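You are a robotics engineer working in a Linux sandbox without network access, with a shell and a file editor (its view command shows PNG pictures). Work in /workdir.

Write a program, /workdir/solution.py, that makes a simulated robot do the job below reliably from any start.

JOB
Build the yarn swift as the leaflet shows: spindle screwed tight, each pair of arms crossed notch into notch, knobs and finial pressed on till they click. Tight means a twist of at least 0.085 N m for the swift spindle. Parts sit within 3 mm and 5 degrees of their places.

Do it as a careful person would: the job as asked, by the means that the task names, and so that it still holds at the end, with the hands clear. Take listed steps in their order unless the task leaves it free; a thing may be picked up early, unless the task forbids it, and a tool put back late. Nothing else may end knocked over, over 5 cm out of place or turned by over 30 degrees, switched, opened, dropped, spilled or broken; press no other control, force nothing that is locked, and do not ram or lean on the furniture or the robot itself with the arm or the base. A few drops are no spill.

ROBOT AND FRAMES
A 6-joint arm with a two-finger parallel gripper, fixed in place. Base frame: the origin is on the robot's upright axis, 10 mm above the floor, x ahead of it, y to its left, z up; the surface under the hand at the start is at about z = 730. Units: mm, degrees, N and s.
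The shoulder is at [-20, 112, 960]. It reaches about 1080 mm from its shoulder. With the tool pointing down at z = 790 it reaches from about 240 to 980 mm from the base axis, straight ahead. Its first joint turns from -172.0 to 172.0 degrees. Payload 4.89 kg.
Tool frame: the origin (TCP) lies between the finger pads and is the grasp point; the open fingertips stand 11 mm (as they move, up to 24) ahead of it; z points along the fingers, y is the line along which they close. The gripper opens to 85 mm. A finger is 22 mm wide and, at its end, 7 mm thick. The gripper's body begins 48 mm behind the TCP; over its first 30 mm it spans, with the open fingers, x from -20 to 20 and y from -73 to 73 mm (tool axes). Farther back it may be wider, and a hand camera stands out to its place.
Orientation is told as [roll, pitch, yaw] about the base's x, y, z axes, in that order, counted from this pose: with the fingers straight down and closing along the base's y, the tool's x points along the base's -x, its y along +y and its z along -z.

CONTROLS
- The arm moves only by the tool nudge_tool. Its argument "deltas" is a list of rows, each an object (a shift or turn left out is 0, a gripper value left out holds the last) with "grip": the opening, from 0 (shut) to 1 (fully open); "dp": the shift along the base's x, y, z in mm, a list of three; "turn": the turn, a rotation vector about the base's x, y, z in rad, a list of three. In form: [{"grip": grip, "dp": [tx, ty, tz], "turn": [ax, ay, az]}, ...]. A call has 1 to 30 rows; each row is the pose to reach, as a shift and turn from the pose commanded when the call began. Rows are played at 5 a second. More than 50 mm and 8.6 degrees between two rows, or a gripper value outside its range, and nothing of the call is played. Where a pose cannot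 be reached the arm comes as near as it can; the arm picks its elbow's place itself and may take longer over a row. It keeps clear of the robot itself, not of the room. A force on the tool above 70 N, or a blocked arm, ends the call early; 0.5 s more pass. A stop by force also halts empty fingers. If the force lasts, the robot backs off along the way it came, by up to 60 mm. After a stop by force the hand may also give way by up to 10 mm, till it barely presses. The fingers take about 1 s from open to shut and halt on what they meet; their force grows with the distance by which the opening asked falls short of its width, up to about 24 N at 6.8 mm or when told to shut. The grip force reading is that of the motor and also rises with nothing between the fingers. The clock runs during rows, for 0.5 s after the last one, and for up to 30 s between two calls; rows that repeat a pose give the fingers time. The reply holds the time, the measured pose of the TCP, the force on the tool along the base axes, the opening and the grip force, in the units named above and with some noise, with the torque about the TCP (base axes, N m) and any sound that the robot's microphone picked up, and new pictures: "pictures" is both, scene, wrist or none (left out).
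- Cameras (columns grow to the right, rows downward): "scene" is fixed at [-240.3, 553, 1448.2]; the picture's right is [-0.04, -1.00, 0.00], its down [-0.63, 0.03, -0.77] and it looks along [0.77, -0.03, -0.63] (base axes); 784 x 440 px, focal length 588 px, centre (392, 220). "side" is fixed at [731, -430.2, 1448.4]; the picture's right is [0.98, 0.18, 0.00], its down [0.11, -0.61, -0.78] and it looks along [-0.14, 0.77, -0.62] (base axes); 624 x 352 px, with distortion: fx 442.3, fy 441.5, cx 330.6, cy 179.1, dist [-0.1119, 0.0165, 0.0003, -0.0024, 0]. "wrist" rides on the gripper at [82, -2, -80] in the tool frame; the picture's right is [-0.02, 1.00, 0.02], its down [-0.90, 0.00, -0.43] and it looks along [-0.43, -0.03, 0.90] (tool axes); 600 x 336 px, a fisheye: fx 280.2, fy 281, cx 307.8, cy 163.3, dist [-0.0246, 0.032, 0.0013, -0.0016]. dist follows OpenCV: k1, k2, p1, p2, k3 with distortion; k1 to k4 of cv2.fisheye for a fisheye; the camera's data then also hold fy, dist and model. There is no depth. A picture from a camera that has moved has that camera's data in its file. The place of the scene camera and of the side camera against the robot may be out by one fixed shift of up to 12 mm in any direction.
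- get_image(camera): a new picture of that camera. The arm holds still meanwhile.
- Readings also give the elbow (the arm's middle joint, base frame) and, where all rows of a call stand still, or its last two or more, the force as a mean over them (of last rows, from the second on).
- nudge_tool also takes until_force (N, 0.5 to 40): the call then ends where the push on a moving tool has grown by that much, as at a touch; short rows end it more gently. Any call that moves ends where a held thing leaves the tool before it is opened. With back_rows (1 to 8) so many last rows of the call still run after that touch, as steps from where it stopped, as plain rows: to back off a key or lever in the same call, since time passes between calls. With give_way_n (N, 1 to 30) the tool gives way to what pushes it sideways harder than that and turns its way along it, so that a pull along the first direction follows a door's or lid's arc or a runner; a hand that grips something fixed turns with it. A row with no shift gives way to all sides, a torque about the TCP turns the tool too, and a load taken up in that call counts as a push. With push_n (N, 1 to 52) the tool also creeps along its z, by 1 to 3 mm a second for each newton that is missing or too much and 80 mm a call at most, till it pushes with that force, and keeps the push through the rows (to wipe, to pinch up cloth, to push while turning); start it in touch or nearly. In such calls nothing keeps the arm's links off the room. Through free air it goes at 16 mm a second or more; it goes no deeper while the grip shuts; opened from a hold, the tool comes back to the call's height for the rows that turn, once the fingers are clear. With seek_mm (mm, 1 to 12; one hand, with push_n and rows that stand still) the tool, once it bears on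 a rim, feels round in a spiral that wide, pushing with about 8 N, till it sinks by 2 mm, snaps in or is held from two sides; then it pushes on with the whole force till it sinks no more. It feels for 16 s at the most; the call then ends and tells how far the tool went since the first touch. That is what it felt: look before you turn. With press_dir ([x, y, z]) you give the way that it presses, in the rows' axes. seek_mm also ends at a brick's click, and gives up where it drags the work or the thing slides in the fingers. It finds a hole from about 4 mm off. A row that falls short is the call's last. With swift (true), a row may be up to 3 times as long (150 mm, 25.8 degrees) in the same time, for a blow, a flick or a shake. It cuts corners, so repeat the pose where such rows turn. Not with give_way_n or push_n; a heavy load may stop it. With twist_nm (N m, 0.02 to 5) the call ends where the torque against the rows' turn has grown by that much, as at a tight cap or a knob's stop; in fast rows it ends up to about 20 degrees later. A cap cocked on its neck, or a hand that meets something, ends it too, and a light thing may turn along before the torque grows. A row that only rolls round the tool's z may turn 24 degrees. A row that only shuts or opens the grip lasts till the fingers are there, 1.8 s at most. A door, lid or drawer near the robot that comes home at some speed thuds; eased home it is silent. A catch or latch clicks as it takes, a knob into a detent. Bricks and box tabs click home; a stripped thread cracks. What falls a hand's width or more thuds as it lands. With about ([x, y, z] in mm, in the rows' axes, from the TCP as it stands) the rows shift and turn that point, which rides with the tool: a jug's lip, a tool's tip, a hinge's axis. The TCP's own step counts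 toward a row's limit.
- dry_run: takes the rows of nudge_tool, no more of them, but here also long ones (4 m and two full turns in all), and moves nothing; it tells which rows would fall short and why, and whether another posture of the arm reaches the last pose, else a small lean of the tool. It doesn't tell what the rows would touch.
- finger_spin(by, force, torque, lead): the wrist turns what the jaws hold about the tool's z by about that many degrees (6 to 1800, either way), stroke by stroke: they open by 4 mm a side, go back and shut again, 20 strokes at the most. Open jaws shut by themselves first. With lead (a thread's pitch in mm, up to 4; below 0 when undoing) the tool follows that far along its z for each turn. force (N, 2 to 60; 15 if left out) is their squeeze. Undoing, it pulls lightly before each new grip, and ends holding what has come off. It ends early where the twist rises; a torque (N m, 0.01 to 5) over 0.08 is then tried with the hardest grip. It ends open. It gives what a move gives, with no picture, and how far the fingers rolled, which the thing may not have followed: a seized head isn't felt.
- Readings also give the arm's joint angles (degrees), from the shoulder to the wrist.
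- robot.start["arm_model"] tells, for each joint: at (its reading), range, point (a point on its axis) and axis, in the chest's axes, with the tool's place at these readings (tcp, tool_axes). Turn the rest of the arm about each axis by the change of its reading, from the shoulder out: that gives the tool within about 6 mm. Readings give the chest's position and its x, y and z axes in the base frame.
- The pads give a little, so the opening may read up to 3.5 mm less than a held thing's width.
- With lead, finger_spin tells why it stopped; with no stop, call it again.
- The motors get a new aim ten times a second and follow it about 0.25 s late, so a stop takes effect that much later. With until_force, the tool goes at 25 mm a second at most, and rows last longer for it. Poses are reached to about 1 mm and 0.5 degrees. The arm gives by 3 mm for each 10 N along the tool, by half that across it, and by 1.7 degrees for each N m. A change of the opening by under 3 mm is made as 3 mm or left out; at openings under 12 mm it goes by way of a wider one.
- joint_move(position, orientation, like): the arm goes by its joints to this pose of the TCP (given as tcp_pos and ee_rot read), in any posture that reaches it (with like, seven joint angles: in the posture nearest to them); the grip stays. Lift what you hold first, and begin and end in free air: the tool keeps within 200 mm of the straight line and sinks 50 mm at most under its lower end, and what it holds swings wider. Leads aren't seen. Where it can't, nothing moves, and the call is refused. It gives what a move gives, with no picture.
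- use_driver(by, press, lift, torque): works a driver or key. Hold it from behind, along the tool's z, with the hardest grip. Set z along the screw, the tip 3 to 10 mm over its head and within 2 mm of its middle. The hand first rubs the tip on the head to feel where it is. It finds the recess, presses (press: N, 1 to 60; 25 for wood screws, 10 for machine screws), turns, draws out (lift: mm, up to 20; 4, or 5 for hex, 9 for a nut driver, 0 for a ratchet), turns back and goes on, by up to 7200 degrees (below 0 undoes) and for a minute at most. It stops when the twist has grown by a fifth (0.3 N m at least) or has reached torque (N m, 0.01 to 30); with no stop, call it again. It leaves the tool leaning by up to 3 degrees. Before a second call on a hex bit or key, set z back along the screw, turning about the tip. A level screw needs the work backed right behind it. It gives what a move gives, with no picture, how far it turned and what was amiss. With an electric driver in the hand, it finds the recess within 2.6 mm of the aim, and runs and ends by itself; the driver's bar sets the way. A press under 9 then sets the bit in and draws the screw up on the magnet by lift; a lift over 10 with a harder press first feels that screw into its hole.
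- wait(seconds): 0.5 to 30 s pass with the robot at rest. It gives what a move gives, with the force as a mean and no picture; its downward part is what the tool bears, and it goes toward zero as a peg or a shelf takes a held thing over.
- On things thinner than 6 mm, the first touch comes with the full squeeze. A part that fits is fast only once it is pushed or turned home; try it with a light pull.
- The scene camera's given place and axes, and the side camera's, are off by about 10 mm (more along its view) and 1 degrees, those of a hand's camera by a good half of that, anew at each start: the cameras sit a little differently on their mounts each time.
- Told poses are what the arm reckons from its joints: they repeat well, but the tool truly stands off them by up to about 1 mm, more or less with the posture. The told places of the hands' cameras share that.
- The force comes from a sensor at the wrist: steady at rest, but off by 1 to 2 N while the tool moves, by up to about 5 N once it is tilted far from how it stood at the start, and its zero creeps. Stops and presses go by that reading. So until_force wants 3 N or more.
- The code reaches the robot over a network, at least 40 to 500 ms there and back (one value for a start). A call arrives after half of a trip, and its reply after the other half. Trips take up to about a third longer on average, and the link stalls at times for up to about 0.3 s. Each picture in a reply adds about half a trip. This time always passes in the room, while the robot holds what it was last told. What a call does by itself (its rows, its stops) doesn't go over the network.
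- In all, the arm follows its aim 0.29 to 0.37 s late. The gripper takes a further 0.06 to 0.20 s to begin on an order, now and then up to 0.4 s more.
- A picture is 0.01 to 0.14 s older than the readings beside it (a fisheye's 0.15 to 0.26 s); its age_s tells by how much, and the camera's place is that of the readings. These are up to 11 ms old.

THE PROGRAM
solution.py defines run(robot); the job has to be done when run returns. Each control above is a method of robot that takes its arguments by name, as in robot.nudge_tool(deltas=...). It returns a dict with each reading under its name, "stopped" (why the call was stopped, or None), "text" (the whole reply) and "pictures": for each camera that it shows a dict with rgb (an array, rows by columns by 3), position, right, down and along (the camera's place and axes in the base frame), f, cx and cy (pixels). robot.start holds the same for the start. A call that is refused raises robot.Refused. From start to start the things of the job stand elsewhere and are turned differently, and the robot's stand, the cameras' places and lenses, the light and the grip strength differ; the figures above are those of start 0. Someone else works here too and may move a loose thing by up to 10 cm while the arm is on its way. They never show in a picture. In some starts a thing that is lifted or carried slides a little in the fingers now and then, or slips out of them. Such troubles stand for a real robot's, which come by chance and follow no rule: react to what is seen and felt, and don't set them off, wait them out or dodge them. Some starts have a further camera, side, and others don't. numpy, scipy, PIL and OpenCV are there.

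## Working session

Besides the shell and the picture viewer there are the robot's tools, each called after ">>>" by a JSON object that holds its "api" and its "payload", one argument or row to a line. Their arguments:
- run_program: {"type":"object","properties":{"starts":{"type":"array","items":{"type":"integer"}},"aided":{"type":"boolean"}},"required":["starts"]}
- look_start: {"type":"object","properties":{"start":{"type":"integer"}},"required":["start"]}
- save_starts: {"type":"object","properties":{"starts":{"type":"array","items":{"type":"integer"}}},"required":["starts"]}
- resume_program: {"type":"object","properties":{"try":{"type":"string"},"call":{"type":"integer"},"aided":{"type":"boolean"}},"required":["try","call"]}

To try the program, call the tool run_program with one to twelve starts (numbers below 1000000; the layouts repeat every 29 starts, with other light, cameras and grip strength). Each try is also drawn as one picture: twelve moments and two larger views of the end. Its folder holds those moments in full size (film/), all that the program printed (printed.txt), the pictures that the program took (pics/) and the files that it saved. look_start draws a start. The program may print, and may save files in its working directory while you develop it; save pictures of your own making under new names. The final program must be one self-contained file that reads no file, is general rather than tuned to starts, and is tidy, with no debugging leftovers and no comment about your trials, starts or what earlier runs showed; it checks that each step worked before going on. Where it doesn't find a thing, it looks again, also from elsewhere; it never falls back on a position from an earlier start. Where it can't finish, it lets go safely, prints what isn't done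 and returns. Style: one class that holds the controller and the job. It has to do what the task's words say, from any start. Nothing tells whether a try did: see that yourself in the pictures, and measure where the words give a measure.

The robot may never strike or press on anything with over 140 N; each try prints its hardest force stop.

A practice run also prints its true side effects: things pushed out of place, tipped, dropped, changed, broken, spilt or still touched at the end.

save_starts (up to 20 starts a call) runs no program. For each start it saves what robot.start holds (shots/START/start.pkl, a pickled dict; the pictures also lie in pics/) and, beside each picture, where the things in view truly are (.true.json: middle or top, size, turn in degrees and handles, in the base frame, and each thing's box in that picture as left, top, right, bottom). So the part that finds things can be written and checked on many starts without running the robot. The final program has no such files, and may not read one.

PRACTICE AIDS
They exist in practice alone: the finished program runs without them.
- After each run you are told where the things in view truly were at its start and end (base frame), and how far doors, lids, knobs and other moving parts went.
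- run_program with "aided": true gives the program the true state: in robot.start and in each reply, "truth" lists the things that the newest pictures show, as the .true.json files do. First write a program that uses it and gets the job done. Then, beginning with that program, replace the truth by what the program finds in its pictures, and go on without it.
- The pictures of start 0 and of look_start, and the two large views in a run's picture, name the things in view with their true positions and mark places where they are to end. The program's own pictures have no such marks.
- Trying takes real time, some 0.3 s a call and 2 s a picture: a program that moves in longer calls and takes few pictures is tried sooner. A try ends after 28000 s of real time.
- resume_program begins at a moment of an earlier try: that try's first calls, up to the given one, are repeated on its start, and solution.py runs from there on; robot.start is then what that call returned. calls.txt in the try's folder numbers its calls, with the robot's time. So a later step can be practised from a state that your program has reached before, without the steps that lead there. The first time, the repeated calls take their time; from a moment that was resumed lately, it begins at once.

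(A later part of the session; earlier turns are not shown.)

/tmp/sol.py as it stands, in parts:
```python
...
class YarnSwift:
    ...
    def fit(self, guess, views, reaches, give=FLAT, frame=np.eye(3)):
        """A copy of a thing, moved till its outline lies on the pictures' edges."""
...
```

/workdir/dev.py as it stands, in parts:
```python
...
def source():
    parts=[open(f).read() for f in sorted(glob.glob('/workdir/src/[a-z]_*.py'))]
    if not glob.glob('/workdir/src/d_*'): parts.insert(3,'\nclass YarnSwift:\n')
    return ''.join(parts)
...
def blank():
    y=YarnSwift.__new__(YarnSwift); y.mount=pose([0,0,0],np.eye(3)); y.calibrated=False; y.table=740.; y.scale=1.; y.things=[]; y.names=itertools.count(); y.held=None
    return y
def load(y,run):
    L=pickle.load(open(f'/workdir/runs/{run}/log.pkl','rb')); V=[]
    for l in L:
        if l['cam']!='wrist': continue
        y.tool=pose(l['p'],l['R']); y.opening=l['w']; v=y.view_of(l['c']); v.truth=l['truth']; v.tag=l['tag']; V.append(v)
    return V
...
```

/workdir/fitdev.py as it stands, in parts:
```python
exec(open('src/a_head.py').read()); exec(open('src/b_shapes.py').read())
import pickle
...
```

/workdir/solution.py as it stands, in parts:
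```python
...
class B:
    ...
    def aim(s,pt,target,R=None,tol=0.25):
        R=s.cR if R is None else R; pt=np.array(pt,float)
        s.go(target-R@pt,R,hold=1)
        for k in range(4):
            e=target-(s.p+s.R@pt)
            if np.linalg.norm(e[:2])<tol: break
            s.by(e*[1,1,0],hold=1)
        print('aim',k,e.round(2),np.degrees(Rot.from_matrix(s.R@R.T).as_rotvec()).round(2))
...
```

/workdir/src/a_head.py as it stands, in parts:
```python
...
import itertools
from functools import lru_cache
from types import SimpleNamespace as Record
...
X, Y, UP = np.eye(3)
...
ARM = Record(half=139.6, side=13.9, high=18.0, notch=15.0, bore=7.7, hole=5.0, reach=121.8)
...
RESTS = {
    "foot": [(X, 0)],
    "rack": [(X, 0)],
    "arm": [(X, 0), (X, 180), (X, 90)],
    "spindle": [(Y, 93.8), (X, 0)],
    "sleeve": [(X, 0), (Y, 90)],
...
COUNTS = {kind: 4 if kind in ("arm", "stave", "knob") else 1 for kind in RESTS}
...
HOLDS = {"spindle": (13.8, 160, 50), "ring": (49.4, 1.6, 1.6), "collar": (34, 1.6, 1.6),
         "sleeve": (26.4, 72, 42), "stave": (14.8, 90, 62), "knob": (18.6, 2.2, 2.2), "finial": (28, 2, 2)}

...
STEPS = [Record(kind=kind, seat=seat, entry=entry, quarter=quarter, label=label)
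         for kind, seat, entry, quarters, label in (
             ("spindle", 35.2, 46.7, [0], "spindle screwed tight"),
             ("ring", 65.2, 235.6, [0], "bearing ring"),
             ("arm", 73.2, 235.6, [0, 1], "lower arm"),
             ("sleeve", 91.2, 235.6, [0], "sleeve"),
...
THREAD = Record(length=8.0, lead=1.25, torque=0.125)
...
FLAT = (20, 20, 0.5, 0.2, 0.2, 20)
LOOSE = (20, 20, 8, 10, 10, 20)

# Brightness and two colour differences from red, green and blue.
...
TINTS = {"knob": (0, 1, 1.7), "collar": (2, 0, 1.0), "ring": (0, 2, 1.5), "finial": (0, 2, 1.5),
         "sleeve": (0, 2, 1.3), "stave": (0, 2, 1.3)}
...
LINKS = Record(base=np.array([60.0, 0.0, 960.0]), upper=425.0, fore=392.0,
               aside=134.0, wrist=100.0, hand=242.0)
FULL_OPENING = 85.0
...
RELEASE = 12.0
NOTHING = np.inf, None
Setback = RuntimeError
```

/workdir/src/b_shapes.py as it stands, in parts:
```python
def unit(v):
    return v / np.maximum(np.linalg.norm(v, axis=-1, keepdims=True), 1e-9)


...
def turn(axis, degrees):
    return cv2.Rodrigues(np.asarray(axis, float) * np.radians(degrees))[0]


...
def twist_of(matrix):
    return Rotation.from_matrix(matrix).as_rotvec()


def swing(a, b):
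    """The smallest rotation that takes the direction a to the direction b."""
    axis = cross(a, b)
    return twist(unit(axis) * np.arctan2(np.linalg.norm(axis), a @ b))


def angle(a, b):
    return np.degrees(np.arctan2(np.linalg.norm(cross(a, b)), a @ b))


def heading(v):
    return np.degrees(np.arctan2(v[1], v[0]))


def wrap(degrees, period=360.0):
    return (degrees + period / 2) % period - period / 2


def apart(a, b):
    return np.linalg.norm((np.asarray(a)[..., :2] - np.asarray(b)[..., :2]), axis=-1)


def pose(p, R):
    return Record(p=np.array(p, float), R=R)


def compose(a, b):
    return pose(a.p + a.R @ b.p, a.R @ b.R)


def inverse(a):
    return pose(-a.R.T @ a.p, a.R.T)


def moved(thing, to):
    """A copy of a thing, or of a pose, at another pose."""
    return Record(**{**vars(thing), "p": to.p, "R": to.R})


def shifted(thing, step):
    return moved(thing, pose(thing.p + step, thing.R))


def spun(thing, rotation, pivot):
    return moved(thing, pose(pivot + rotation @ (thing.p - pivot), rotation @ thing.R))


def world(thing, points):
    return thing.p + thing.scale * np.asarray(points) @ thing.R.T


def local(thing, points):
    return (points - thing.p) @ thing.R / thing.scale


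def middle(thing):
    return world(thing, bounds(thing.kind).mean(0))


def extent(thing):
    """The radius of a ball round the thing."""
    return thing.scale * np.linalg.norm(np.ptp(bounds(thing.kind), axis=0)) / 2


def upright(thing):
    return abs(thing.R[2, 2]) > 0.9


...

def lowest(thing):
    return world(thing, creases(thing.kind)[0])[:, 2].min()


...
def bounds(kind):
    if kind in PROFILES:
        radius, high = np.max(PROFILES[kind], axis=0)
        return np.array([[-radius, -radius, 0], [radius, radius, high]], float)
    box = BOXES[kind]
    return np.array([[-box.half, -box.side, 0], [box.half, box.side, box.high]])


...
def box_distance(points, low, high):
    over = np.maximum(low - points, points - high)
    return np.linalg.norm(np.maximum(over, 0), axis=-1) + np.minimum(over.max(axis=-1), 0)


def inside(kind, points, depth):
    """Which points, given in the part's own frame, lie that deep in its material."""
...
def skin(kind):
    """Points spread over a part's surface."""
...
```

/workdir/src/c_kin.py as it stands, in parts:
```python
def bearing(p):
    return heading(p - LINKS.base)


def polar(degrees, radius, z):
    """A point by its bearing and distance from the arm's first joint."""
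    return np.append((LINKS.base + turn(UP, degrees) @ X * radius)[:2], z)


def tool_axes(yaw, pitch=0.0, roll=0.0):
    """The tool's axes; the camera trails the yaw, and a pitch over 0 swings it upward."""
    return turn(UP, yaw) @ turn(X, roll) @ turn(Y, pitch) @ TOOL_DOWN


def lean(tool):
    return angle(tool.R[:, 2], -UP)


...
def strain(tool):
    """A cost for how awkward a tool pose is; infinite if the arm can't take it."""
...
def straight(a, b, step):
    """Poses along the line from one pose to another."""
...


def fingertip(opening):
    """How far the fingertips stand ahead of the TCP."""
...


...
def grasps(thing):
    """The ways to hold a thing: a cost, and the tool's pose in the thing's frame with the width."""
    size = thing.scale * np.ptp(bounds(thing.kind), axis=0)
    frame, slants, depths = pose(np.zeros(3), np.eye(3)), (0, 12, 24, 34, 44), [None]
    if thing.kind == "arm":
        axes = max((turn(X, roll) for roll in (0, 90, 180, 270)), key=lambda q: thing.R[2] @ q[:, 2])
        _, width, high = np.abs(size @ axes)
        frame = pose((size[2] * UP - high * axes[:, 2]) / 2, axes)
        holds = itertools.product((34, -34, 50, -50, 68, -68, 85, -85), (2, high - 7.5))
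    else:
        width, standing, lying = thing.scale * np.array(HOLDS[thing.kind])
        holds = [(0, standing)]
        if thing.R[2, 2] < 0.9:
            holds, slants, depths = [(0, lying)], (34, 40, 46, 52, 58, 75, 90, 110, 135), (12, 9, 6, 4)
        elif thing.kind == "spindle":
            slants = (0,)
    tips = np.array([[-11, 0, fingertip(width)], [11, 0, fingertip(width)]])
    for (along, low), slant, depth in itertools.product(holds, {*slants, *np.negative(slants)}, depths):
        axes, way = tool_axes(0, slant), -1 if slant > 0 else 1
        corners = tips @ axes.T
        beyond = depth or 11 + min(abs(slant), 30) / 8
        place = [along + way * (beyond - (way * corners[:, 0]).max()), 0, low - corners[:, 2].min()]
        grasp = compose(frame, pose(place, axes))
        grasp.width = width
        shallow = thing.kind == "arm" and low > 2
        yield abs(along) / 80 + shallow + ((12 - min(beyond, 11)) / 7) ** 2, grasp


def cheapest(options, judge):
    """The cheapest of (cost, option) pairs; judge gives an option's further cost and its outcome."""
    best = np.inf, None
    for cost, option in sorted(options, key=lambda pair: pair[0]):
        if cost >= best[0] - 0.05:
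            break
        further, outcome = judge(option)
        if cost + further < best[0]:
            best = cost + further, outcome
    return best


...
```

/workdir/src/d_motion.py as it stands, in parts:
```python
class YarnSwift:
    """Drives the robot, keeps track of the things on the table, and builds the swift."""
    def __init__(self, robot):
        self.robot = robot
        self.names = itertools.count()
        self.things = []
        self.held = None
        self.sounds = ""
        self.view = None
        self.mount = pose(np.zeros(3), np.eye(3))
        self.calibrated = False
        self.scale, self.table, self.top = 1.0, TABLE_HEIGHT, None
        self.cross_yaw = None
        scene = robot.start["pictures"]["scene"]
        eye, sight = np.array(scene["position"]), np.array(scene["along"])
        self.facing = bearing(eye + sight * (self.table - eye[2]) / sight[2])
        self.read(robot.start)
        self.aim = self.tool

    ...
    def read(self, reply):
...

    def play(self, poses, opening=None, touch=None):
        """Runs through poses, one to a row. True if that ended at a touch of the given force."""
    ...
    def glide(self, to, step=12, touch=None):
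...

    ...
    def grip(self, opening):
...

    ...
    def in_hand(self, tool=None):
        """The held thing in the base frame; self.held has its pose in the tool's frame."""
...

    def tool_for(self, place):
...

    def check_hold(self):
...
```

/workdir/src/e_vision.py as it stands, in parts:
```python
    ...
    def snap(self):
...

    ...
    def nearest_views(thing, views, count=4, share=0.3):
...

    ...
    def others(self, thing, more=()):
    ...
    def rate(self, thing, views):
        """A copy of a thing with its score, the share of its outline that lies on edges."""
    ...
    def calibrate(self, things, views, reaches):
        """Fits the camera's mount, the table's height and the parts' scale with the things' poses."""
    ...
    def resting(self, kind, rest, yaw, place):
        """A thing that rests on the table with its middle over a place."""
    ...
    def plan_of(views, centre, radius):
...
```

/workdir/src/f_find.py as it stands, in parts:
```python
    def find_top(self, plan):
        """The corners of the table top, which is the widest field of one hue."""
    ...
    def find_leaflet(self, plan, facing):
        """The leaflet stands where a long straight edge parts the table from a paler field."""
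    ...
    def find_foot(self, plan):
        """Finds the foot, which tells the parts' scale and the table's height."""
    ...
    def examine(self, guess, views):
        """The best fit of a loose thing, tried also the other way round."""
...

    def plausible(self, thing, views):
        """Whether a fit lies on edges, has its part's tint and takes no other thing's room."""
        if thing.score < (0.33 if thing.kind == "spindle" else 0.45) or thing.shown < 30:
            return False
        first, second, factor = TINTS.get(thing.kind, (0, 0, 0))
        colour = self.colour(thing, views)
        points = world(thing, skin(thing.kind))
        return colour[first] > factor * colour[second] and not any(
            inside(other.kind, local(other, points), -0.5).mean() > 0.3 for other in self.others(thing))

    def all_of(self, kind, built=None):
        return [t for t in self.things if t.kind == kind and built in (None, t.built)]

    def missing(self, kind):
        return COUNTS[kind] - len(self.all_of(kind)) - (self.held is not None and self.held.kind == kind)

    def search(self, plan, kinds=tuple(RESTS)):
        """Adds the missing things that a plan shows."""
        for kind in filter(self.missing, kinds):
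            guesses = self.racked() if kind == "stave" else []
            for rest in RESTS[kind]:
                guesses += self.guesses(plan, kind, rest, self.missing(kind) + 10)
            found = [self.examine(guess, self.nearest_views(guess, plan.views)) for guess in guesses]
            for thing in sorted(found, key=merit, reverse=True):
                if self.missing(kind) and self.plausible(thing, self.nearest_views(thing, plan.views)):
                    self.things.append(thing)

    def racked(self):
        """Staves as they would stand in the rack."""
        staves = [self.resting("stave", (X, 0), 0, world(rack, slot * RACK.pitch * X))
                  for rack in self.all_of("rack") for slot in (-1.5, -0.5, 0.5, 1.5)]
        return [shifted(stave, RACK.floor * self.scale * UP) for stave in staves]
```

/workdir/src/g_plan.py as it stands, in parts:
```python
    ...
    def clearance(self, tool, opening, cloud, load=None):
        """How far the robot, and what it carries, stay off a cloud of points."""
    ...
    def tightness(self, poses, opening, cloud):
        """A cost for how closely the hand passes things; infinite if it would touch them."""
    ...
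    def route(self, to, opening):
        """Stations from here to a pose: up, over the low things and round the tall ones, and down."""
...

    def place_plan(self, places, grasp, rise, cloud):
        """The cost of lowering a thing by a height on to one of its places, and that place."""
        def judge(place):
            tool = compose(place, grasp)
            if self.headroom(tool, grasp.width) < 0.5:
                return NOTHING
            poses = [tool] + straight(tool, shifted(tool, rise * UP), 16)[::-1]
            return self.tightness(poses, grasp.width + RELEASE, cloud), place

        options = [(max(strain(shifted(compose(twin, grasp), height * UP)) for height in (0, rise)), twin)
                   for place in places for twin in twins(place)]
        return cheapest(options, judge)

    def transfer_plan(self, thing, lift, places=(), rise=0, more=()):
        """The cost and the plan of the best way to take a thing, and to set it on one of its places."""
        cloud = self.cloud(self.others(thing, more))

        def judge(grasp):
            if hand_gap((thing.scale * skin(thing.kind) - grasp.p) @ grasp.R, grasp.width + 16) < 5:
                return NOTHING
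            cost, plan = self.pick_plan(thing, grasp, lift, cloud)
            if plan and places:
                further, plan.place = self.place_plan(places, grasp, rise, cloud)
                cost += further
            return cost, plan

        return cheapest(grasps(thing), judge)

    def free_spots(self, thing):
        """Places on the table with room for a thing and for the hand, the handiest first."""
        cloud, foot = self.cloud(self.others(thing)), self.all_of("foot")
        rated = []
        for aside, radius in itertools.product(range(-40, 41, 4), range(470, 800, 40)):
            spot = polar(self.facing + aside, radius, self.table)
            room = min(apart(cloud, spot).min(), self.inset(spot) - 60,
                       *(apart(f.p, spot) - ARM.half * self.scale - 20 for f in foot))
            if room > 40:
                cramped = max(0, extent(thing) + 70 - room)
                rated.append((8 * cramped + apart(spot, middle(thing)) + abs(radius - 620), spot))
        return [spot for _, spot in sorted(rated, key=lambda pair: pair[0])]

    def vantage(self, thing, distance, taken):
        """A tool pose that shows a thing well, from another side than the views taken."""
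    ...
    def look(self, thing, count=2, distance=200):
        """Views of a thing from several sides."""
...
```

```bash
cd /workdir && python3 - <<'E'
s=open('src/f_find.py').read()
a=s.index("    def plausible"); b=s.index("    def racked")
s=s[:a]+'''    def plausible(self, thing, views):
        """Whether a fit has its part's tint and takes no other thing's room."""
        first, second, factor = TINTS.get(thing.kind, (0, 0, 0))
        colour = self.colour(thing, views)
        points = world(thing, skin(thing.kind))
        return thing.shown > 30 and colour[first] > factor * colour[second] and not any(
            inside(other.kind, local(other, points), -0.5).mean() > 0.3 for other in self.others(thing))

    def all_of(self, kind):
        return [thing for thing in self.things if thing.kind == kind]

    def built(self, kind=None):
        return [thing for thing in self.things if thing.step and kind in (None, thing.kind)]

    def loose(self, kind):
        return [thing for thing in self.all_of(kind) if not thing.step]

    def missing(self, kind):
        return COUNTS[kind] - len(self.all_of(kind)) - bool(self.held and self.held.kind == kind)

    def note(self, thing):
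        self.things = self.others(thing) + [thing]

    def search(self, plan, kinds=tuple(RESTS)):
        """Adds the missing things that a plan shows, and returns the doubtful finds."""
        doubtful = []
        for kind in filter(self.missing, kinds):
            guesses = self.racked() if kind == "stave" else []
            for rest in RESTS[kind]:
                guesses += self.guesses(plan, kind, rest, self.missing(kind) + min(10, 2 * len(plan.views)))
            found = [self.examine(guess, self.nearest_views(guess, plan.views)) for guess in guesses]
            for thing in sorted(found, key=merit, reverse=True):
                if self.missing(kind) and thing.score > 0.22 \\
                        and self.plausible(thing, self.nearest_views(thing, plan.views)):
                    (self.things if certain(thing) else doubtful).append(thing)
        return sorted(doubtful, key=merit, reverse=True)

'''+s[b:]
open('src/f_find.py','w').write(s)
s=open('src/b_shapes.py').read()
s=s.replace('''def lowest(thing):''','''def certain(thing):
    return thing.shown > 30 and thing.score > (0.33 if thing.kind == "spindle" else 0.45)


def refuted(thing):
    return thing.shown > 40 and thing.score < (0.22 if thing.kind == "spindle" else 0.33)


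def lowest(thing):''')
open('src/b_shapes.py','w').write(s)
E
cat > src/h_track.py <<'E'

    # Keeping track of where everything is.

    def survey(self, aside=0, slant=0):
        """Views of the whole table from above."""
        views, cloud = [], self.cloud(self.things)
        way = 1 if bearing(self.tool.p) < self.facing else -1
        for radius, count, pitch in ((470, 5, 12), (630, 7, 12), (790, 7, 0)):
            for toward in self.facing + aside + way * np.linspace(-40, 40, count):
                poses = [pose(polar(toward, radius + 3 * slant, self.table + height),
                              tool_axes(toward, pitch - slant)) for height in (290, 330)]
                poses = [tool for tool in poses if self.clearance(tool, FULL_OPENING, cloud) > 25]
                if poses:
                    self.travel(poses[0], None if self.held else FULL_OPENING)
                    views.append(self.snap())
            way = -way
        return views

    def table_plan(self, views):
        return self.plan_of(views, polar(self.facing, 680, 0), 700)

    def explore(self):
        """Finds the things on the table, and calibrates the hand camera on them."""
        self.things, self.top = [], None
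        views = self.survey(3 * self.setbacks)
        plan = self.table_plan(views)
        self.top = self.find_top(plan)
        self.things = [self.find_foot(plan)]
        self.calibrate(self.things, views, (5, 4, 3, 2, 2))
        self.search(self.table_plan(views), ("rack", "arm"))
        self.calibrated = True
        self.calibrate(self.things, views, (4, 3, 2, 2))
        if len(self.things) < 3:
            raise Setback("the parts were not found")
        plan = self.table_plan(views)
        self.note(self.find_leaflet(plan, self.facing))
        self.search(plan)
        close = self.look(self.foot(), 5, 190)
        self.update(close, self.foot())
        firm = [thing for thing in self.things if thing.kind in ("foot", "arm", "ring", "collar", "knob")]
        self.calibrate(firm, views + close, (5, 4, 3, 2, 2, 2))
        self.things = firm
        plan = self.table_plan(views + close)
        self.note(self.find_leaflet(plan, self.facing))
        self.look_closer(self.search(plan))

    def foot(self):
        if self.missing("foot"):
            self.hunt("foot")
        return self.all_of("foot")[0]

    def look_closer(self, doubtful):
        for kind in RESTS:
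            for guess in [thing for thing in doubtful if thing.kind == kind][:2]:
                if self.missing(kind) and self.vantage(guess, 200, []):
                    self.search(self.plan_of(self.look(guess), middle(guess), 200))

    def hunt(self, kind):
        """Looks for a missing thing all over the table."""
        for aside, slant in ((0, 0), (6, 22), (-6, 12)):
            self.look_closer(self.search(self.table_plan(self.survey(aside, slant))))
            if not self.missing(kind):
                return
        if not self.loose(kind):
            raise Setback(f"no {kind} is to be seen")

    def update(self, views, subject):
        """Fits the loose things that new views show anew, and looks for those that have gone."""
        gone = []
        for thing in [t for t in self.things if not t.step and t.kind != "leaflet"]:
            near = [view for view in self.nearest_views(thing, views, 5, 0.5)
                    if np.linalg.norm(view.p - thing.p) < 480]
            wanted = thing.name == subject.name or thing.kind == "foot" and apart(thing.p, subject.p) < 5
            if wanted:
                fitted = self.examine(thing, views)
            elif certain(self.rate(thing, near)):
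                continue
            else:
                fitted = self.fit(thing, near, (5, 4, 3, 2))
            if certain(fitted):
                self.note(fitted)
            elif refuted(fitted) or thing.name == subject.name:
                self.things = self.others(thing)
                gone.append(thing)
        self.search(self.plan_of(views, middle(subject), 300))
        for thing in gone:
            if self.missing(thing.kind):
                self.look_closer(self.search(self.plan_of(self.look(thing, 3, 310), middle(thing), 350)))

    def review(self, subject, distance=200):
        """Looks at a thing, or at a place on the swift, and brings what is known up to date."""
        views = self.look(subject, 2, distance)
        self.update(views, subject)
        if subject.step:
            self.gauge(views)
        return views

    def gauge(self, views):
        """Measures where the swift stands, how its cross is turned and how its staves lean."""
        foot = self.foot()
        for spindle in self.built("spindle"):
            for thing in self.built():
                self.note(shifted(thing, (foot.p - spindle.p) * [1, 1, 0]))
        arms = [self.rate(arm, views) for arm in self.built("arm")]
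        if not arms:
            return
        arm, fits = max(arms, key=lambda thing: thing.shown), []
        for yaw in sorted(np.arange(-45, 45, 2.5), key=abs):
            fits.append(self.fit(spun(arm, turn(UP, yaw), foot.p), views, (6, 4, 3, 2), SEATED))
            if fits[-1].score > 0.55:
                break
        best = max(fits, key=merit)
        yaw = wrap(heading(best.R[:, 0]) - heading(arm.R[:, 0])) * certain(best)
        self.cross_yaw += yaw
        for thing in self.built():
            self.note(spun(thing, turn(UP, yaw), foot.p))
        for thing in self.built("arm") + self.built("stave"):
            near = [view for view in views if np.linalg.norm(view.p - middle(thing)) < 330]
            fitted = self.fit(thing, near, (5, 4, 3, 2), SEATED)
            if certain(fitted):
                self.note(fitted)
E
cat > src/i_job.py <<'E'

    # Where the parts belong.

    def nominal(self, step, cross_yaw):
        """A step's part at its place on an ideal swift."""
        axes = turn(UP, cross_yaw + 90 * step.quarter)
        out = ARM.reach * (step.kind in ("stave", "knob"))
        place = Record(kind=step.kind, name=next(self.names), step=step, scale=self.scale, R=axes,
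                       p=self.foot().p + self.scale * (step.seat * UP + out * axes[:, 0]))
        notch_down = step.kind == "arm" and step.quarter
        return spun(place, turn(axes[:, 0], 180), middle(place)) if notch_down else place

    def seat(self, step):
        """A step's part at its place on the swift as it stands."""
        place = self.nominal(step, self.cross_yaw)
        if step.kind == "stave":
            marks = [hole for arm in self.built("arm") for hole in holes(arm)]
        else:
            marks = [world(stave, bounds("stave")[1] * UP) for stave in self.built("stave")]

        def nearest(point):
            return min(marks, key=lambda mark: apart(mark, point))

        if step.kind in ("stave", "knob"):
            return shifted(place, (nearest(place.p) - place.p) * [1, 1, 0])
        if step.kind == "arm" and marks:
            a, b = map(nearest, holes(place))
            place = spun(place, turn(UP, heading(a - b) - heading(place.R[:, 0])), place.p)
            return shifted(place, np.clip((a + b) / 2 - place.p, -0.5, 0.5) * [1, 1, 0])
        return place

    def clearing(self, step):
        """The height over its seat at which a step's part is clear of the swift."""
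        return (step.entry - step.seat) * self.scale + 20

    def choose_cross_yaw(self):
        """Turns the cross so that the hand gets at its ends, and at the parts that lie near it."""
        foot = self.foot()
        queue = sorted(self.others(foot), key=lambda thing: apart(middle(thing), foot.p))
        around = self.cloud([thing for thing in queue if thing.kind != "spindle"])

        def judge(yaw):
            seats = [self.nominal(step, yaw) for step in STEPS]
            cost = 0
            for count, seat in enumerate(seats):
                if seat.kind == "arm":
                    cost += max(0, 30 - box_distance(local(seat, around), *bounds("arm")).min()) ** 2 / 40
                if seat.kind in ("stave", "knob"):
                    cloud = self.cloud(self.all_of("leaflet") + self.all_of("stave") + seats[:count])
                    judge_grasp = partial(self.place_plan, [seat], self.clearing(seat.step), cloud)
                    cost += min(12, cheapest(grasps(seat), judge_grasp)[0])
                earlier = sum(other.kind == seat.kind for other in seats[:count])
                for thing in [t for t in queue if t.kind == seat.kind][earlier:earlier + 1]:
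                    if count > 2 and apart(middle(thing), foot.p) < 260:
                        cost += min(12, self.transfer_plan(thing, more=seats[:count])[0])
            return cost, yaw

        return cheapest([(0, bearing(foot.p) + yaw) for yaw in range(-45, 45, 9)], judge)[1]

    # Handling parts.

    def lift_for(self, thing):
        """How far a thing has to go straight up to come free."""
        for step in STEPS:
            if step.kind == thing.kind and self.built("spindle") and apart(middle(thing), self.foot().p) < 10:
                return max(10, self.table + step.entry * self.scale - lowest(thing) - 30)
        return 25 if thing.kind == "stave" else 10

    def choose(self, step):
        """The part for a step, freshly measured."""
        def cost(thing):
            wrong_way = thing.kind == "arm" and thing.R[2] @ seat.R[2] < 0.7
            return 50 * wrong_way + min(20, self.transfer_plan(thing)[0]) + apart(middle(thing), seat.p) / 150

        for _ in range(4):
            seat = self.seat(step)
            if self.missing(step.kind) and min(map(cost, self.loose(step.kind)), default=50) >= 20:
                self.hunt(step.kind)
            chosen = min(self.loose(step.kind), key=cost)
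            self.review(chosen, 210)
            for thing in self.loose(step.kind):
                if thing.name == chosen.name and thing.R[2] @ chosen.R[2] > 0.7:
                    return thing
        raise Setback(f"the {step.kind} is not where it was seen")

    def fetch(self, step):
        """Takes a step's part in a grasp that fits its place; sets it down anew where that helps."""
        for _ in range(4):
            thing = self.choose(step)
            direct = self.transfer_plan(thing, [self.seat(step)], self.clearing(step))
            if thing.kind == "spindle" and not upright(thing):
                direct = NOTHING
            staged = self.staging_plan(thing) if direct[0] > 5 else NOTHING
            if direct[0] < staged[0] + 2.5:
                return self.pick(direct[1])
            if staged[1] is None:
                break
            self.pick(staged[1])
            self.set_down([staged[1].place])
        raise Setback(f"the hand can't get at the {step.kind}")

    def staging_plan(self, thing):
        """A plan to move a thing to a free spot, upright if that can be done."""
        for places in self.stagings(thing):
            found = self.transfer_plan(thing, places, 30)
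            if found[1]:
                return found
        return NOTHING

    def stagings(self, thing):
        """Lists of free places for a thing, the more useful way of resting first."""
        if thing.kind == "arm":
            ways = [((X, 90 * round(heading(thing.R[2, :0:-1]) / 90)), range(0, 180, 30))]
        else:
            ways = [((X, 0), [0])] * (thing.kind != "stave")
            ways += [(rest, (180, 135, -135)) for rest in RESTS[thing.kind] if rest[0] is Y]
        spots = self.free_spots(thing)[:9:4]
        for rest, yaws in ways:
            yield [moved(thing, self.resting(thing.kind, rest, bearing(spot) + yaw, spot))
                   for spot in spots for yaw in yaws]

    def pick(self, plan):
        self.travel(plan.hover, plan.opening)
        thing = self.fit(plan.thing, [self.snap()], (6, 4, 3, 2), (1, 1, 0.2, 0.1, 0.1, 1))
        if refuted(thing):
            raise Setback(f"the {thing.kind} is no longer where it was seen")
        thing = thing if certain(thing) else plan.thing
        tool = compose(thing, plan.grasp)
        lifted = shifted(tool, (plan.lifted.p - tool.p) * UP)
        touched = self.play(straight(self.aim, lifted, 5) + straight(lifted, tool, 3) + [tool], touch=6)
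        if touched and self.tool.p[2] > tool.p[2] + 2.5:
            raise Setback(f"the fingers met something over the {thing.kind}")
        if touched:
            self.rise(1.5)
        self.grip(0)
        if abs(self.opening - plan.grasp.width) > 3:
            raise Setback(f"the fingers closed to {self.opening} mm on the {thing.kind}")
        self.held = centred(moved(thing, compose(inverse(self.tool), thing)))
        self.held.width, self.held.source = plan.grasp.width, thing
        self.things = self.others(thing)
        self.play(straight(self.aim, lifted, 5) + straight(lifted, plan.hover, 15))
        self.check_hold()

    def carry(self, places, rise):
        """Brings the held thing to a height over one of its places, and returns that place."""
        for _ in range(3):
            grasp = moved(self.held, inverse(self.held))
            place = self.place_plan(places, rise, self.cloud(self.things), grasp)[1]
            if place is None:
                raise Setback(f"the {self.held.kind} can't be set down as it is held")
            self.travel(self.tool_for(shifted(place, rise * UP)))
            if not self.has_slid():
                break
        return place

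    def has_slid(self):
        """Looks at the held thing, and corrects its pose if it has moved in the fingers."""
        view, thing = self.snap(), self.in_hand()
        fitted = self.fit(thing, [view], (5, 4, 3, 2), (1.5, 0.3, 1.5, 0.3, 1.5, 0.3), self.tool.R)
        self.log("inhand", thing.kind, fitted.score, fitted.shown, (fitted.p - thing.p) @ self.tool.R, np.degrees(twist_of(fitted.R @ thing.R.T) @ self.tool.R))
        return False

    def lower(self, place, within=3.0):
        """Lowers the held thing on to a place, feeling about where it catches. True if it got there."""
        height = self.in_hand().p[2] - place.p[2] - 14
        for count in range(10):
            radius = min(1.2 * np.sqrt(count), 0.9 + count / 4)
            tried = shifted(place, turn(UP, 137.5 * count) @ X * radius)
            self.glide(self.tool_for(shifted(tried, height * UP)), 5)
            self.glide(self.tool_for(shifted(tried, -UP)), 3 if height > 25 else 1.5, touch=4)
            height = self.in_hand().p[2] - place.p[2]
            self.log("lower", count, self.in_hand().p - place.p, self.force)
            if height < within:
                return True
            height += 3
        return False

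    def let_go(self, place, rise):
        """Opens the fingers and lifts them off a thing that is now at a place."""
        thing, height = moved(place, self.in_hand()), self.in_hand().p[2] - place.p[2]
        self.grip(self.held.width + RELEASE)
        self.held = None
        self.note(place if abs(height) < 3 else thing)
        self.rise(max(rise - height, 10), 15)

    def set_down(self, places):
        place = self.carry(places, 30 + 10 * (self.held.kind == "stave"))
        self.lower(place)
        self.let_go(place, 30)

    def press(self, depth):
        """Presses down in small steps till the part snaps home, and eases off. True if it did."""
        start, rest, self.sounds = self.aim, self.force[2], ""
        while "snap" not in self.sounds and start.p[2] - self.aim.p[2] < depth and self.force[2] - rest < 46:
            self.rise(-1.6)
            self.log("press", start.p[2] - self.tool.p[2], self.force, self.sounds.strip())
        self.glide(start, 3)
        return "snap" in self.sounds

    def press_from_above(self, thing, depth):
        """Presses a part home with the shut fingertips. True if it snapped."""
        top, cloud = world(thing, bounds(thing.kind)[1] * UP), self.cloud(self.others(thing))
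        poses = [pose(top - axes @ [-pitch / 4, 0, fingertip(0)], axes) for yaw in range(0, 360, 20)
                 for pitch in (0, -8, -16, -28) for axes in [tool_axes(bearing(top) + yaw, pitch)]]
        options = [(strain(shifted(tool, 25 * UP)) + lean(tool) / 10, tool) for tool in poses]
        tool = cheapest(options, lambda tool: (self.tightness([tool], 0.0, cloud), tool))[1]
        if tool is None:
            raise Setback(f"the hand can't press on the {thing.kind}")
        self.travel(shifted(tool, 25 * UP), 0.0)
        snapped = self.glide(shifted(tool, -depth / 2 * UP), 1.5, touch=4) and self.press(depth)
        self.glide(shifted(tool, 25 * UP))
        return snapped

    def screw(self, seat):
        """Turns the spindle, which stands on the stud, till it is tight."""
        bottom = self.tool_for(seat).p[2]
        self.held = None
        self.note(seat)
        for _ in range(7):
            stopped = self.read(self.robot.finger_spin(by=1800, force=20, torque=THREAD.torque, lead=THREAD.lead))
            self.aim = self.tool
            self.log("spin", self.tool.p[2] - bottom, stopped)
            if stopped:
                break
        self.grip(45)
        self.rise(60)
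        return "rose to the torque" in str(stopped)

    def confirm(self, step):
        """Checks by eye that a step's part sits at its place; if not, it counts as loose again."""
        views = self.review(self.seat(step), 190)
        thing = next(thing for thing in self.built() if thing.step is step)
        seat = moved(thing, self.seat(step))
        starts = [thing] + [shifted(seat, height * UP) for height in (0, 4.5, 9, 14, 18)]
        best = max((self.fit(start, views, (5, 4, 3, 2), (1.5, 1.5, 3, 2, 2, 2)) for start in starts), key=merit)
        off, tilt = np.linalg.norm(best.p - seat.p), angle(best.R[:, 2], seat.R[:, 2])
        self.log("confirm", best.score, best.shown, best.p - seat.p, tilt)
        if not refuted(best) and off < 2.8 and tilt < 5:
            return
        self.things = self.others(thing)
        if certain(best):
            best.step = None
            self.note(best)
        raise Setback(f"the {step.kind} is not at its place")

    def build(self, step):
        """Does one step of the leaflet."""
        if not any(thing.step is step for thing in self.things):
            self.review(self.seat(step), 190)
            if not self.held:
                self.fetch(step)
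            self.fasten(step)
        self.confirm(step)

    def fasten(self, step):
        rise = self.clearing(step)
        seat = self.carry([self.seat(step)], rise)
        if refuted(self.fit(self.foot(), [self.view], (3, 2), SEATED)):
            raise Setback("the foot is no longer where it was seen")
        if step.kind == "spindle":
            if not self.lower(shifted(seat, THREAD.length * self.scale * UP), 1.8):
                raise Setback("the spindle did not go on to the stud")
            self.log("tight", self.screw(seat))
            return
        if not self.lower(seat) and self.in_hand().p[2] - seat.p[2] > rise - 27:
            raise Setback(f"the {step.kind} did not go on")
        snapped = step.kind == "knob" and self.press(28)
        self.let_go(seat, rise)
        if step.kind in ("knob", "finial") and not snapped:
            self.log("snapped", self.press_from_above(seat, 28))

    def recover(self):
        """Lifts the hand clear after a setback."""
        if self.held and self.opening < self.held.width / 2:
            self.held = None
        if not self.held:
            self.grip(self.opening + 8)
        self.glide(shifted(self.aim, 30 * UP), 5, touch=15)

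    def persist(self, action, *arguments):
        """Does something, again after each setback. True if it was done."""
        for self.setbacks in range(5):
            try:
                if self.setbacks:
                    self.recover()
                action(*arguments)
                return True
            except (Setback, self.robot.Refused) as setback:
                print(f"Setback: {setback}.")
        return False

    def run(self):
        left = list(STEPS)
        if self.persist(self.explore):
            self.cross_yaw = self.choose_cross_yaw()
            while left and self.persist(self.build, left[0]):
                left.pop(0)
        self.travel(pose(polar(self.facing, 450, self.table + 420), tool_axes(self.facing)))
        print("Not done: " + ", ".join(step.label for step in left) if left else "The swift is built.")


def run(robot):
    YarnSwift(robot).run()
E
python3 - <<'E'
s=open('/workdir/src/g_plan.py').read()
s=s.replace("def place_plan(self, places, grasp, rise, cloud):","def place_plan(self, places, rise, cloud, grasp):").replace("self.place_plan(places, grasp, rise, cloud)","self.place_plan(places, rise, cloud, grasp)")
s=s.replace("def transfer_plan(self, thing, lift, places=(), rise=0, more=()):","def transfer_plan(self, thing, places=(), rise=0, more=()):").replace("cloud = self.cloud(self.others(thing, more))","cloud, lift = self.cloud(self.others(thing, more)), self.lift_for(thing)")
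open('/workdir/src/g_plan.py','w').write(s)
s=open('/workdir/src/a_head.py').read()
s=s.replace("import lru_cache","import lru_cache, partial").replace("LOOSE = (20, 20, 8, 10, 10, 20)","LOOSE = (20, 20, 8, 10, 10, 20)\nSEATED = (1, 1, 0.5, 1, 1, 5)")
open('/workdir/src/a_head.py','w').write(s)
s=open('/workdir/src/c_kin.py').read()
s=s.replace('''def cheapest(''','''def centred(held):
    """A thing in the tool's frame as the closing pads leave it: square to them and midway."""
    pad = np.array([0, 0, 12.0])
    axis = held.R[:, 0 if held.kind == "arm" else 2]
    pivot = middle(held) + axis * (axis @ (pad - middle(held)))
    held = spun(held, swing(axis, unit(axis * [1, 0, 1])), pivot)
    if held.kind == "arm":
        face = held.R[:, np.abs(held.R[1]).argmax()]
        held = spun(held, swing(face, np.sign(face[1]) * Y), pivot)
    return shifted(held, -pivot * Y)


def cheapest(''')
open('/workdir/src/c_kin.py','w').write(s)
s=open('/workdir/src/b_shapes.py').read()
s=s.replace('''def upright(''','''def holes(arm):
    return world(arm, [[way * ARM.reach, 0, ARM.high / 2] for way in (1, -1)])


def upright(''')
open('/workdir/src/b_shapes.py','w').write(s)
s=open('/workdir/src/d_motion.py').read()
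s=s.replace("        self.cross_yaw = None\n","        self.cross_yaw = 0.0\n        self.setbacks = 0\n")
open('/workdir/src/d_motion.py','w').write(s)
E
cat > debug.py <<'E'


# ---- development only ----
import pickle, time, traceback, sys
np.set_printoptions(suppress=True, precision=2, linewidth=200)
def _log(self, *a):
    print('[%d %.0f]' % (self.calls, self.now), *[np.round(v, 2) if isinstance(v, (float, np.ndarray, np.floating)) else v for v in a])
YarnSwift.log = _log; YarnSwift.calls = 0; YarnSwift.now = 0
class _Spy:
    def __init__(s, r): s.r = r; s.start = r.start; s.Refused = r.Refused; s.truth = None
    def __getattr__(s, n):
        def f(**k):
            o = getattr(s.r, n)(**k); YarnSwift.calls += 1; YarnSwift.now = o.get('time', YarnSwift.now)
            if o.get('heard') or (o['stopped'] and 'as was asked' not in o['stopped']): print('[%d] !!' % YarnSwift.calls, n, o.get('heard'), o['stopped'], o.get('tcp_pos'), o.get('width'))
            if o.get('truth'): s.truth = o['truth']
            return o
        return f
def _wrap(name, before=None, after=None):
    f = getattr(YarnSwift, name)
    def g(self, *a, **k):
        if before: before(self, *a)
        r = f(self, *a, **k)
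        if after: after(self, r, *a)
        return r
    setattr(YarnSwift, name, g)
_LOG = []; _STATES = {}
def _state(self): return pickle.dumps({k: v for k, v in vars(self).items() if k not in ('robot', 'view', 'names')})
def _snapped(self, v):
    c = dict(v.lens); c.pop('rgb')
    _LOG.append(dict(c=c, call=self.calls, truth=self.robot.truth, state=_state(self)))
def _begin(self, step):
    _STATES[self.calls] = _state(self); self.log('=== STEP', STEPS.index(step), step.label, 'cpu', round(time.process_time()))
def _desc(t): return '%s(%d,%d,%.1f)%.2f' % (t.kind[:3], *middle(t), getattr(t, 'score', 0))
_wrap('snap', after=_snapped); _wrap('build', before=_begin)
_wrap('explore', after=lambda s, r: s.log('scale %.4f' % s.scale, s.table, s.mount.p, np.degrees(twist_of(s.mount.R)), 'missing', [k for k in RESTS if s.missing(k)], 'foot', s.foot().p, round(apart(s.foot().p, LINKS.base))))
_wrap('pick', before=lambda s, p: s.log('pick', _desc(p.thing), 'lean', round(lean(p.hover)), 'grasp', p.grasp.p, 'gap', (p.opening - p.grasp.width) / 2))
_wrap('hunt', before=lambda s, k: s.log('HUNT', k))
_wrap('look_closer', before=lambda s, d: any(map(s.missing, RESTS)) and s.log('closer', [k for k in RESTS if s.missing(k)], [_desc(t) for t in d if s.missing(t.kind)][:4]))
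def _upd0(s, *a): s._names = {t.name: t for t in s.things}
def _upd1(s, r, *a):
    now = {t.name: t for t in s.things}; old = vars(s).pop('_names', now)
    gone = [_desc(t) for n, t in old.items() if n not in now]; new = [_desc(t) for n, t in now.items() if n not in old or np.linalg.norm(middle(t) - middle(old[n])) > 2.5]
    if gone or new: s.log('UPDATE gone', gone, 'new', new)
_wrap('update', _upd0, _upd1)
def run(robot):
    y = YarnSwift(_Spy(robot))
    try:
        if RESUME:
            vars(y).update(pickle.loads(RESUME)); y.names = itertools.count(10 ** 6); YarnSwift.calls = RESUME_CALL
            for t in y.things: t.step = t.step and STEPS[STEPS.index(t.step)]
            y.snap(); y.explore = lambda: None; y.choose_cross_yaw = lambda: y.cross_yaw
            done = [t.step for t in y.things]; b = y.build; y.build = lambda s: s in done or b(s)
        y.run()
    except Exception:
        traceback.print_exc(file=sys.stdout)
    pickle.dump((_LOG, _STATES), open('log.pkl', 'wb'))
E
cat > mk.py <<'E'
import glob,sys,re,pickle
src=''.join(open(f).read() for f in sorted(glob.glob('/workdir/src/[a-z]_*.py')))
if sys.argv[1:2]==['final']:
    src=re.sub(r'(?m)^ *self\.log\(.*\n','',src)
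else:
    src+=open('/workdir/debug.py').read()
    if len(sys.argv)>2:
        call=int(sys.argv[2]); src+='RESUME=%r\nRESUME_CALL=%d\n'%(pickle.load(open(f'/workdir/runs/{sys.argv[1]}/log.pkl','rb'))[1][call],call)
    else: src+='RESUME=None\n'
open('/workdir/solution.py','w').write(src); compile(src,'solution.py','exec'); print(src.count('\n'),'lines')
E
python3 mk.py
cat > t5.py <<'E'
# offline planning rehearsal on found layouts
from dev import *
np.set_printoptions(suppress=True,precision=1)
for st in map(int,sys.argv[1:]):
    y=blank(); y.things,y.mount,y.scale,y.table,y.top=pickle.load(open(f'/tmp/all{st}.pkl','rb')); y.calibrated=True; V=load(y,f'009_start{st}'); y.names=itertools.count(10000)
    for t in y.things: t.step=None
    y.facing=bearing(V[2].tool.p); y.view=V[-1]; y.aim=y.tool; y.log=lambda *a:0; t0=time.time(); out=[]
    def travel(to,opening=None):
        t=time.time(); S=y.route(to,max(y.opening,opening or 0)); y.aim=y.tool=to; y.opening=opening or y.opening
        if time.time()-t>2: out.append('slow%.0f'%(time.time()-t))
    def review(t,d=200):
        vs=[]
        for _ in range(2): q=y.vantage(t,d,vs); travel(q,85.); vs.append(compose(q,pose([82,0,-80],np.eye(3))))
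    def pick(p):
        travel(p.hover,p.opening); y.held=moved(p.thing,inverse(p.grasp)); y.held.width=y.opening=p.grasp.width; y.things=y.others(p.thing)
        out.append('%s:%d/%d%s'%(p.thing.kind[:2],lean(p.hover),lean(compose(p.place,p.grasp)),'' if p.opening-p.grasp.width>17 else 'g%.0f'%((p.opening-p.grasp.width)/2)))
    def set_down(pl,rise=30):
        p=y.carry(pl,rise); y.opening+=12; y.held=None; y.note(p)
    y.travel=travel; y.review=review; y.pick=pick; y.set_down=set_down; y.has_slid=lambda:False
    y.cross_yaw=y.choose_cross_yaw(); out.append('r%d yaw %d (%ds)'%(apart(y.foot().p,LINKS.base),y.cross_yaw-bearing(y.foot().p),time.time()-t0))
    try:
        for s in STEPS:
            if y.missing(s.kind): break
            review(y.seat(s),190); y.fetch(s); set_down([y.seat(s)],y.clearing(s))
    except Setback as e: out.append('FAIL '+str(e))
    print(st,round(time.time()-t0),*out,flush=True)
E
(timeout 560 python3 t5.py 1 2 3 5 6 10 > /tmp/o1 2>&1 & timeout 560 python3 t5.py 13 14 16 18 19 22 > /tmp/o2 2>&1; wait); cat /tmp/o1 /tmp/o2
```

```text
1681 lines
1 100 r748 yaw -36 (80s) sp:3/3 sp:41/52 sp:0/0 ri:33/34 ar:11/12 ar:12/12g4 sl:11/12 st:0/0 st:0/0 st:0/0 st:0/0 ar:0/0 ar:0/0 kn:11/12 kn:0/0 kn:11/12 kn:11/12 co:24/24
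2 89 r832 yaw -9 (45s) sp:47/46 sp:0/0 ri:34/34 ar:12/11 ar:12/11 sl:33/34 st:24/24 st:0/0 st:0/0 st:0/0 ar:12/12g4 ar:0/0 kn:24/24 kn:12/12 kn:12/11 kn:12/12 co:23/24 fi:0/0 fi:44/46
3 65 r598 yaw -27 (45s) sp:35/58 sp:0/0 ri:33/34 ar:0/0g4 ar:12/11 sl:12/12 st:0/0 st:0/0 st:0/0 st:0/0 ar:12/12 ar:23/24 FAIL the hand has no free path
5 88 r498 yaw 0 (65s) sp:35/58 sp:0/0 ri:33/34 ar:0/0 ar:12/12 sl:24/24 st:0/0 st:0/0 st:0/0 st:0/0 ar:0/0 ar:0/0 kn:23/24 kn:11/12 kn:11/12 kn:12/12 co:12/12 fi:49/40
6 98 r681 yaw -27 (71s) sp:35/58 sp:0/0 ri:33/34 ar:12/12 ar:12/12 sl:24/24 st:0/0 st:0/0 st:0/0 st:0/0 ar:0/0 ar:0/0 kn:11/12 kn:0/0 kn:11/12 kn:11/12 co:24/24 fi:55/34
10 68 r670 yaw -9 (39s) sp:47/46 sp:0/0 ri:34/34 ar:11/12 ar:12/12 sl:23/24 st:0/0 st:0/0 st:0/0 st:0/0 ar:0/0 ar:0/0 kn:12/12 kn:24/24 kn:12/12 kn:12/12 co:11/12 fi:12/0g2 fi:44/46
13 48 r785 yaw 36 (26s) sp:1/3 sp:35/58 sp:0/0 ri:33/34 ar:12/12 ar:12/12 sl:33/34 st:12/12 st:0/0 st:0/0 st:11/12 ar:0/0 ar:0/0 kn:24/24 kn:11/12 kn:11/12 kn:12/12 co:12/12 fi:44/46
14 88 r636 yaw 18 (54s) sp:3/3 sp:3/3 sp:35/58 sp:0/0 ri:33/34 ar:12/12 ar:12/12 sl:12/12 st:0/0 st:0/0 st:0/0 st:0/0 ar:12/12 ar:0/0 kn:11/12 kn:24/24 kn:12/12 kn:12/12 co:24/24 fi:19/20 fi:50/40
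16 57 r656 yaw -9 (31s) sp:37/58 sp:0/0 ri:33/34 ar:12/12 ar:12/12 sl:24/24 st:0/0 st:0/0 st:0/0 st:0/0 ar:12/11 ar:0/0 kn:0/0 kn:12/12 kn:12/12 kn:24/24 co:12/12 fi:33/58
18 66 r724 yaw 18 (43s) sp:47/46 sp:0/0 ri:33/34 ar:12/12 ar:11/12 sl:23/24 st:0/0 st:0/0 st:0/0 st:0/0 ar:0/0 ar:0/0 kn:0/0 kn:0/0 kn:11/12 kn:12/12 co:23/24 fi:0/0 fi:33/58
19 104 r672 yaw -36 (73s) sp:37/58 sp:0/0 ri:33/34 ar:0/0 ar:11/12 sl:24/24 st:0/0 st:0/0 st:0/0 st:0/0 ar:0/0 ar:0/0 kn:11/11 kn:34/34 kn:12/12 kn:12/12 co:23/24 fi:50/39
22 77 r798 yaw 9 (51s) sp:41/52 sp:0/0 ri:33/34 ar:11/12g4 ar:11/12 sl:33/34 st:23/24 st:0/0 st:0/0 st:0/0 ar:0/0 ar:0/0 kn:24/24 kn:12/12 kn:11/12 kn:11/12 co:12/12 fi:12/0 fi:44/46
```

```bash
cd /workdir && wc -l src/* && python3 - <<'E'
s=open('src/g_plan.py').read()
s=s.replace('''        options = [(max(strain(shifted''','''        for place in places:
            beneath = (cloud[:, 2] < lowest(place) + 1) & (apart(cloud, place.p) < extent(place) + 35)
            cloud = cloud[~beneath]
        options = [(max(strain(shifted''').replace("range(470, 800, 40)","range(510, 780, 35)")
open('src/g_plan.py','w').write(s)
s=open('src/a_head.py').read().replace('"sleeve": (26.4, 72, 42)','"sleeve": (26.4, 81, 42)'); open('src/a_head.py','w').write(s)
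s=open('src/c_kin.py').read().replace("(34, 40, 46, 52, 58, 75, 90, 110, 135)","(38, 46, 54, 72, 90, 110, 135)"); open('src/c_kin.py','w').write(s)
s=open('src/i_job.py').read().replace("(180, 135, -135)","(110, -110)"); open('src/i_job.py','w').write(s)
E
sed -i "s/except Setback as e: out.append('FAIL '+str(e))/except Setback as e: out.append('FAIL '+str(e)); import traceback; traceback.print_exc()/" t5.py
python3 -m cProfile -s tottime t5.py 3 2>&1 | head -50
```

```text
   92 src/a_head.py
  257 src/b_shapes.py
  201 src/c_kin.py
   98 src/d_motion.py
  258 src/e_vision.py
  104 src/f_find.py
  190 src/g_plan.py
  121 src/h_track.py
  303 src/i_job.py
 1624 total
Traceback (most recent call last):
  File "t5.py", line 24, in <module>
    review(y.seat(s),190); y.fetch(s); set_down([y.seat(s)],y.clearing(s))
                                       ~~~~~~~~^^^^^^^^^^^^^^^^^^^^^^^^^^^
  File "t5.py", line 18, in set_down
    p=y.carry(pl,rise); y.opening+=12; y.held=None; y.note(p)
  File "/tmp/sol.py", line 1475, in carry
    self.travel(self.tool_for(shifted(place, rise * UP)))
    ~~~~~~~~~~~^^^^^^^^^^^^^^^^^^^^^^^^^^^^^^^^^^^^^^^^^^
  File "t5.py", line 9, in travel
    t=time.time(); S=y.route(to,max(y.opening,opening or 0)); y.aim=y.tool=to; y.opening=opening or y.opening
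                     ~~~~~~~^^^^^^^^^^^^^^^^^^^^^^^^^^^^^^^^
  File "/tmp/sol.py", line 1099, in route
    raise Setback("the hand has no free path")
RuntimeError: the hand has no free path
3 51 r598 yaw -27 (29s) sp:39/54 sp:0/0 ri:33/34 ar:0/0g4 ar:12/11 sl:0/0 st:0/0 st:0/0 st:0/0 st:0/0 ar:12/12 ar:23/24 FAIL the hand has no free path
         23534876 function calls (23381567 primitive calls) in 51.793 seconds

   Ordered by: internal time

   ncalls  tottime  percall  cumtime  percall filename:lineno(function)
   900982   20.522    0.000   20.522    0.000 {method 'reduce' of 'numpy.ufunc' objects}
    35710    7.435    0.000   39.247    0.001 sol.py:1025(clearance)
    43392    3.699    0.000   12.783    0.000 sol.py:221(box_distance)
  1354309    2.845    0.000    8.450    0.000 _linalg.py:2623(norm)
    36719    1.938    0.000   16.222    0.000 sol.py:464(hand_gap)
    62320    1.774    0.000    3.736    0.000 sol.py:370(posture)
   206129    1.051    0.000    3.349    0.000 sol.py:413(span)
   107127    0.938    0.000    0.998    0.000 numeric.py:910(outer)
   215913    0.867    0.000    0.867    0.000 {Rodrigues}
    36946    0.686    0.000    0.879    0.000 _index_tricks_impl.py:344(__getitem__)
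    29809    0.579    0.000    2.060    0.000 sol.py:111(twist_of)
    29669    0.555    0.000    3.238    0.000 sol.py:429(straight)
  1001773    0.537    0.000    0.537    0.000 {method 'dot' of 'numpy.ndarray' objects}
    29828    0.471    0.000    0.909    0.000 numeric.py:2373(isclose)
   175066    0.331    0.000    0.331    0.000 _methods.py:98(_clip)
   133600    0.255    0.000    0.876    0.000 sol.py:103(turn)
   728595    0.251    0.000    0.251    0.000 {built-in method numpy.array}
  1219165    0.249    0.000    0.249    0.000 {method 'ravel' of 'numpy.ndarray' objects}
   203420    0.246    0.000    0.334    0.000 sol.py:99(cross)
  1968386    0.238    0.000    0.238    0.000 {built-in method numpy.asarray}
    78640    0.230    0.000    0.586    0.000 sol.py:121(angle)
   110886    0.227    0.000    0.757    0.000 sol.py:133(apart)
  2460636    0.208    0.000    0.208    0.000 {built-in method builtins.issubclass}
    91828    0.203    0.000    0.571    0.000 sol.py:95(unit)
    10352    0.183    0.000    0.183    0.000 sol.py:166(local)
  1061466    0.169    0.000    0.251    0.000 _linalg.py:187(isComplexType)
   175066    0.146    0.000    0.689    0.000 fromnumeric.py:2241(clip)
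    68245    0.131    0.000    0.131    0.000 sol.py:125(heading)
   119312    0.130    0.000    0.350    0.000 fromnumeric.py:89(_wrapreduction_any_all)
```

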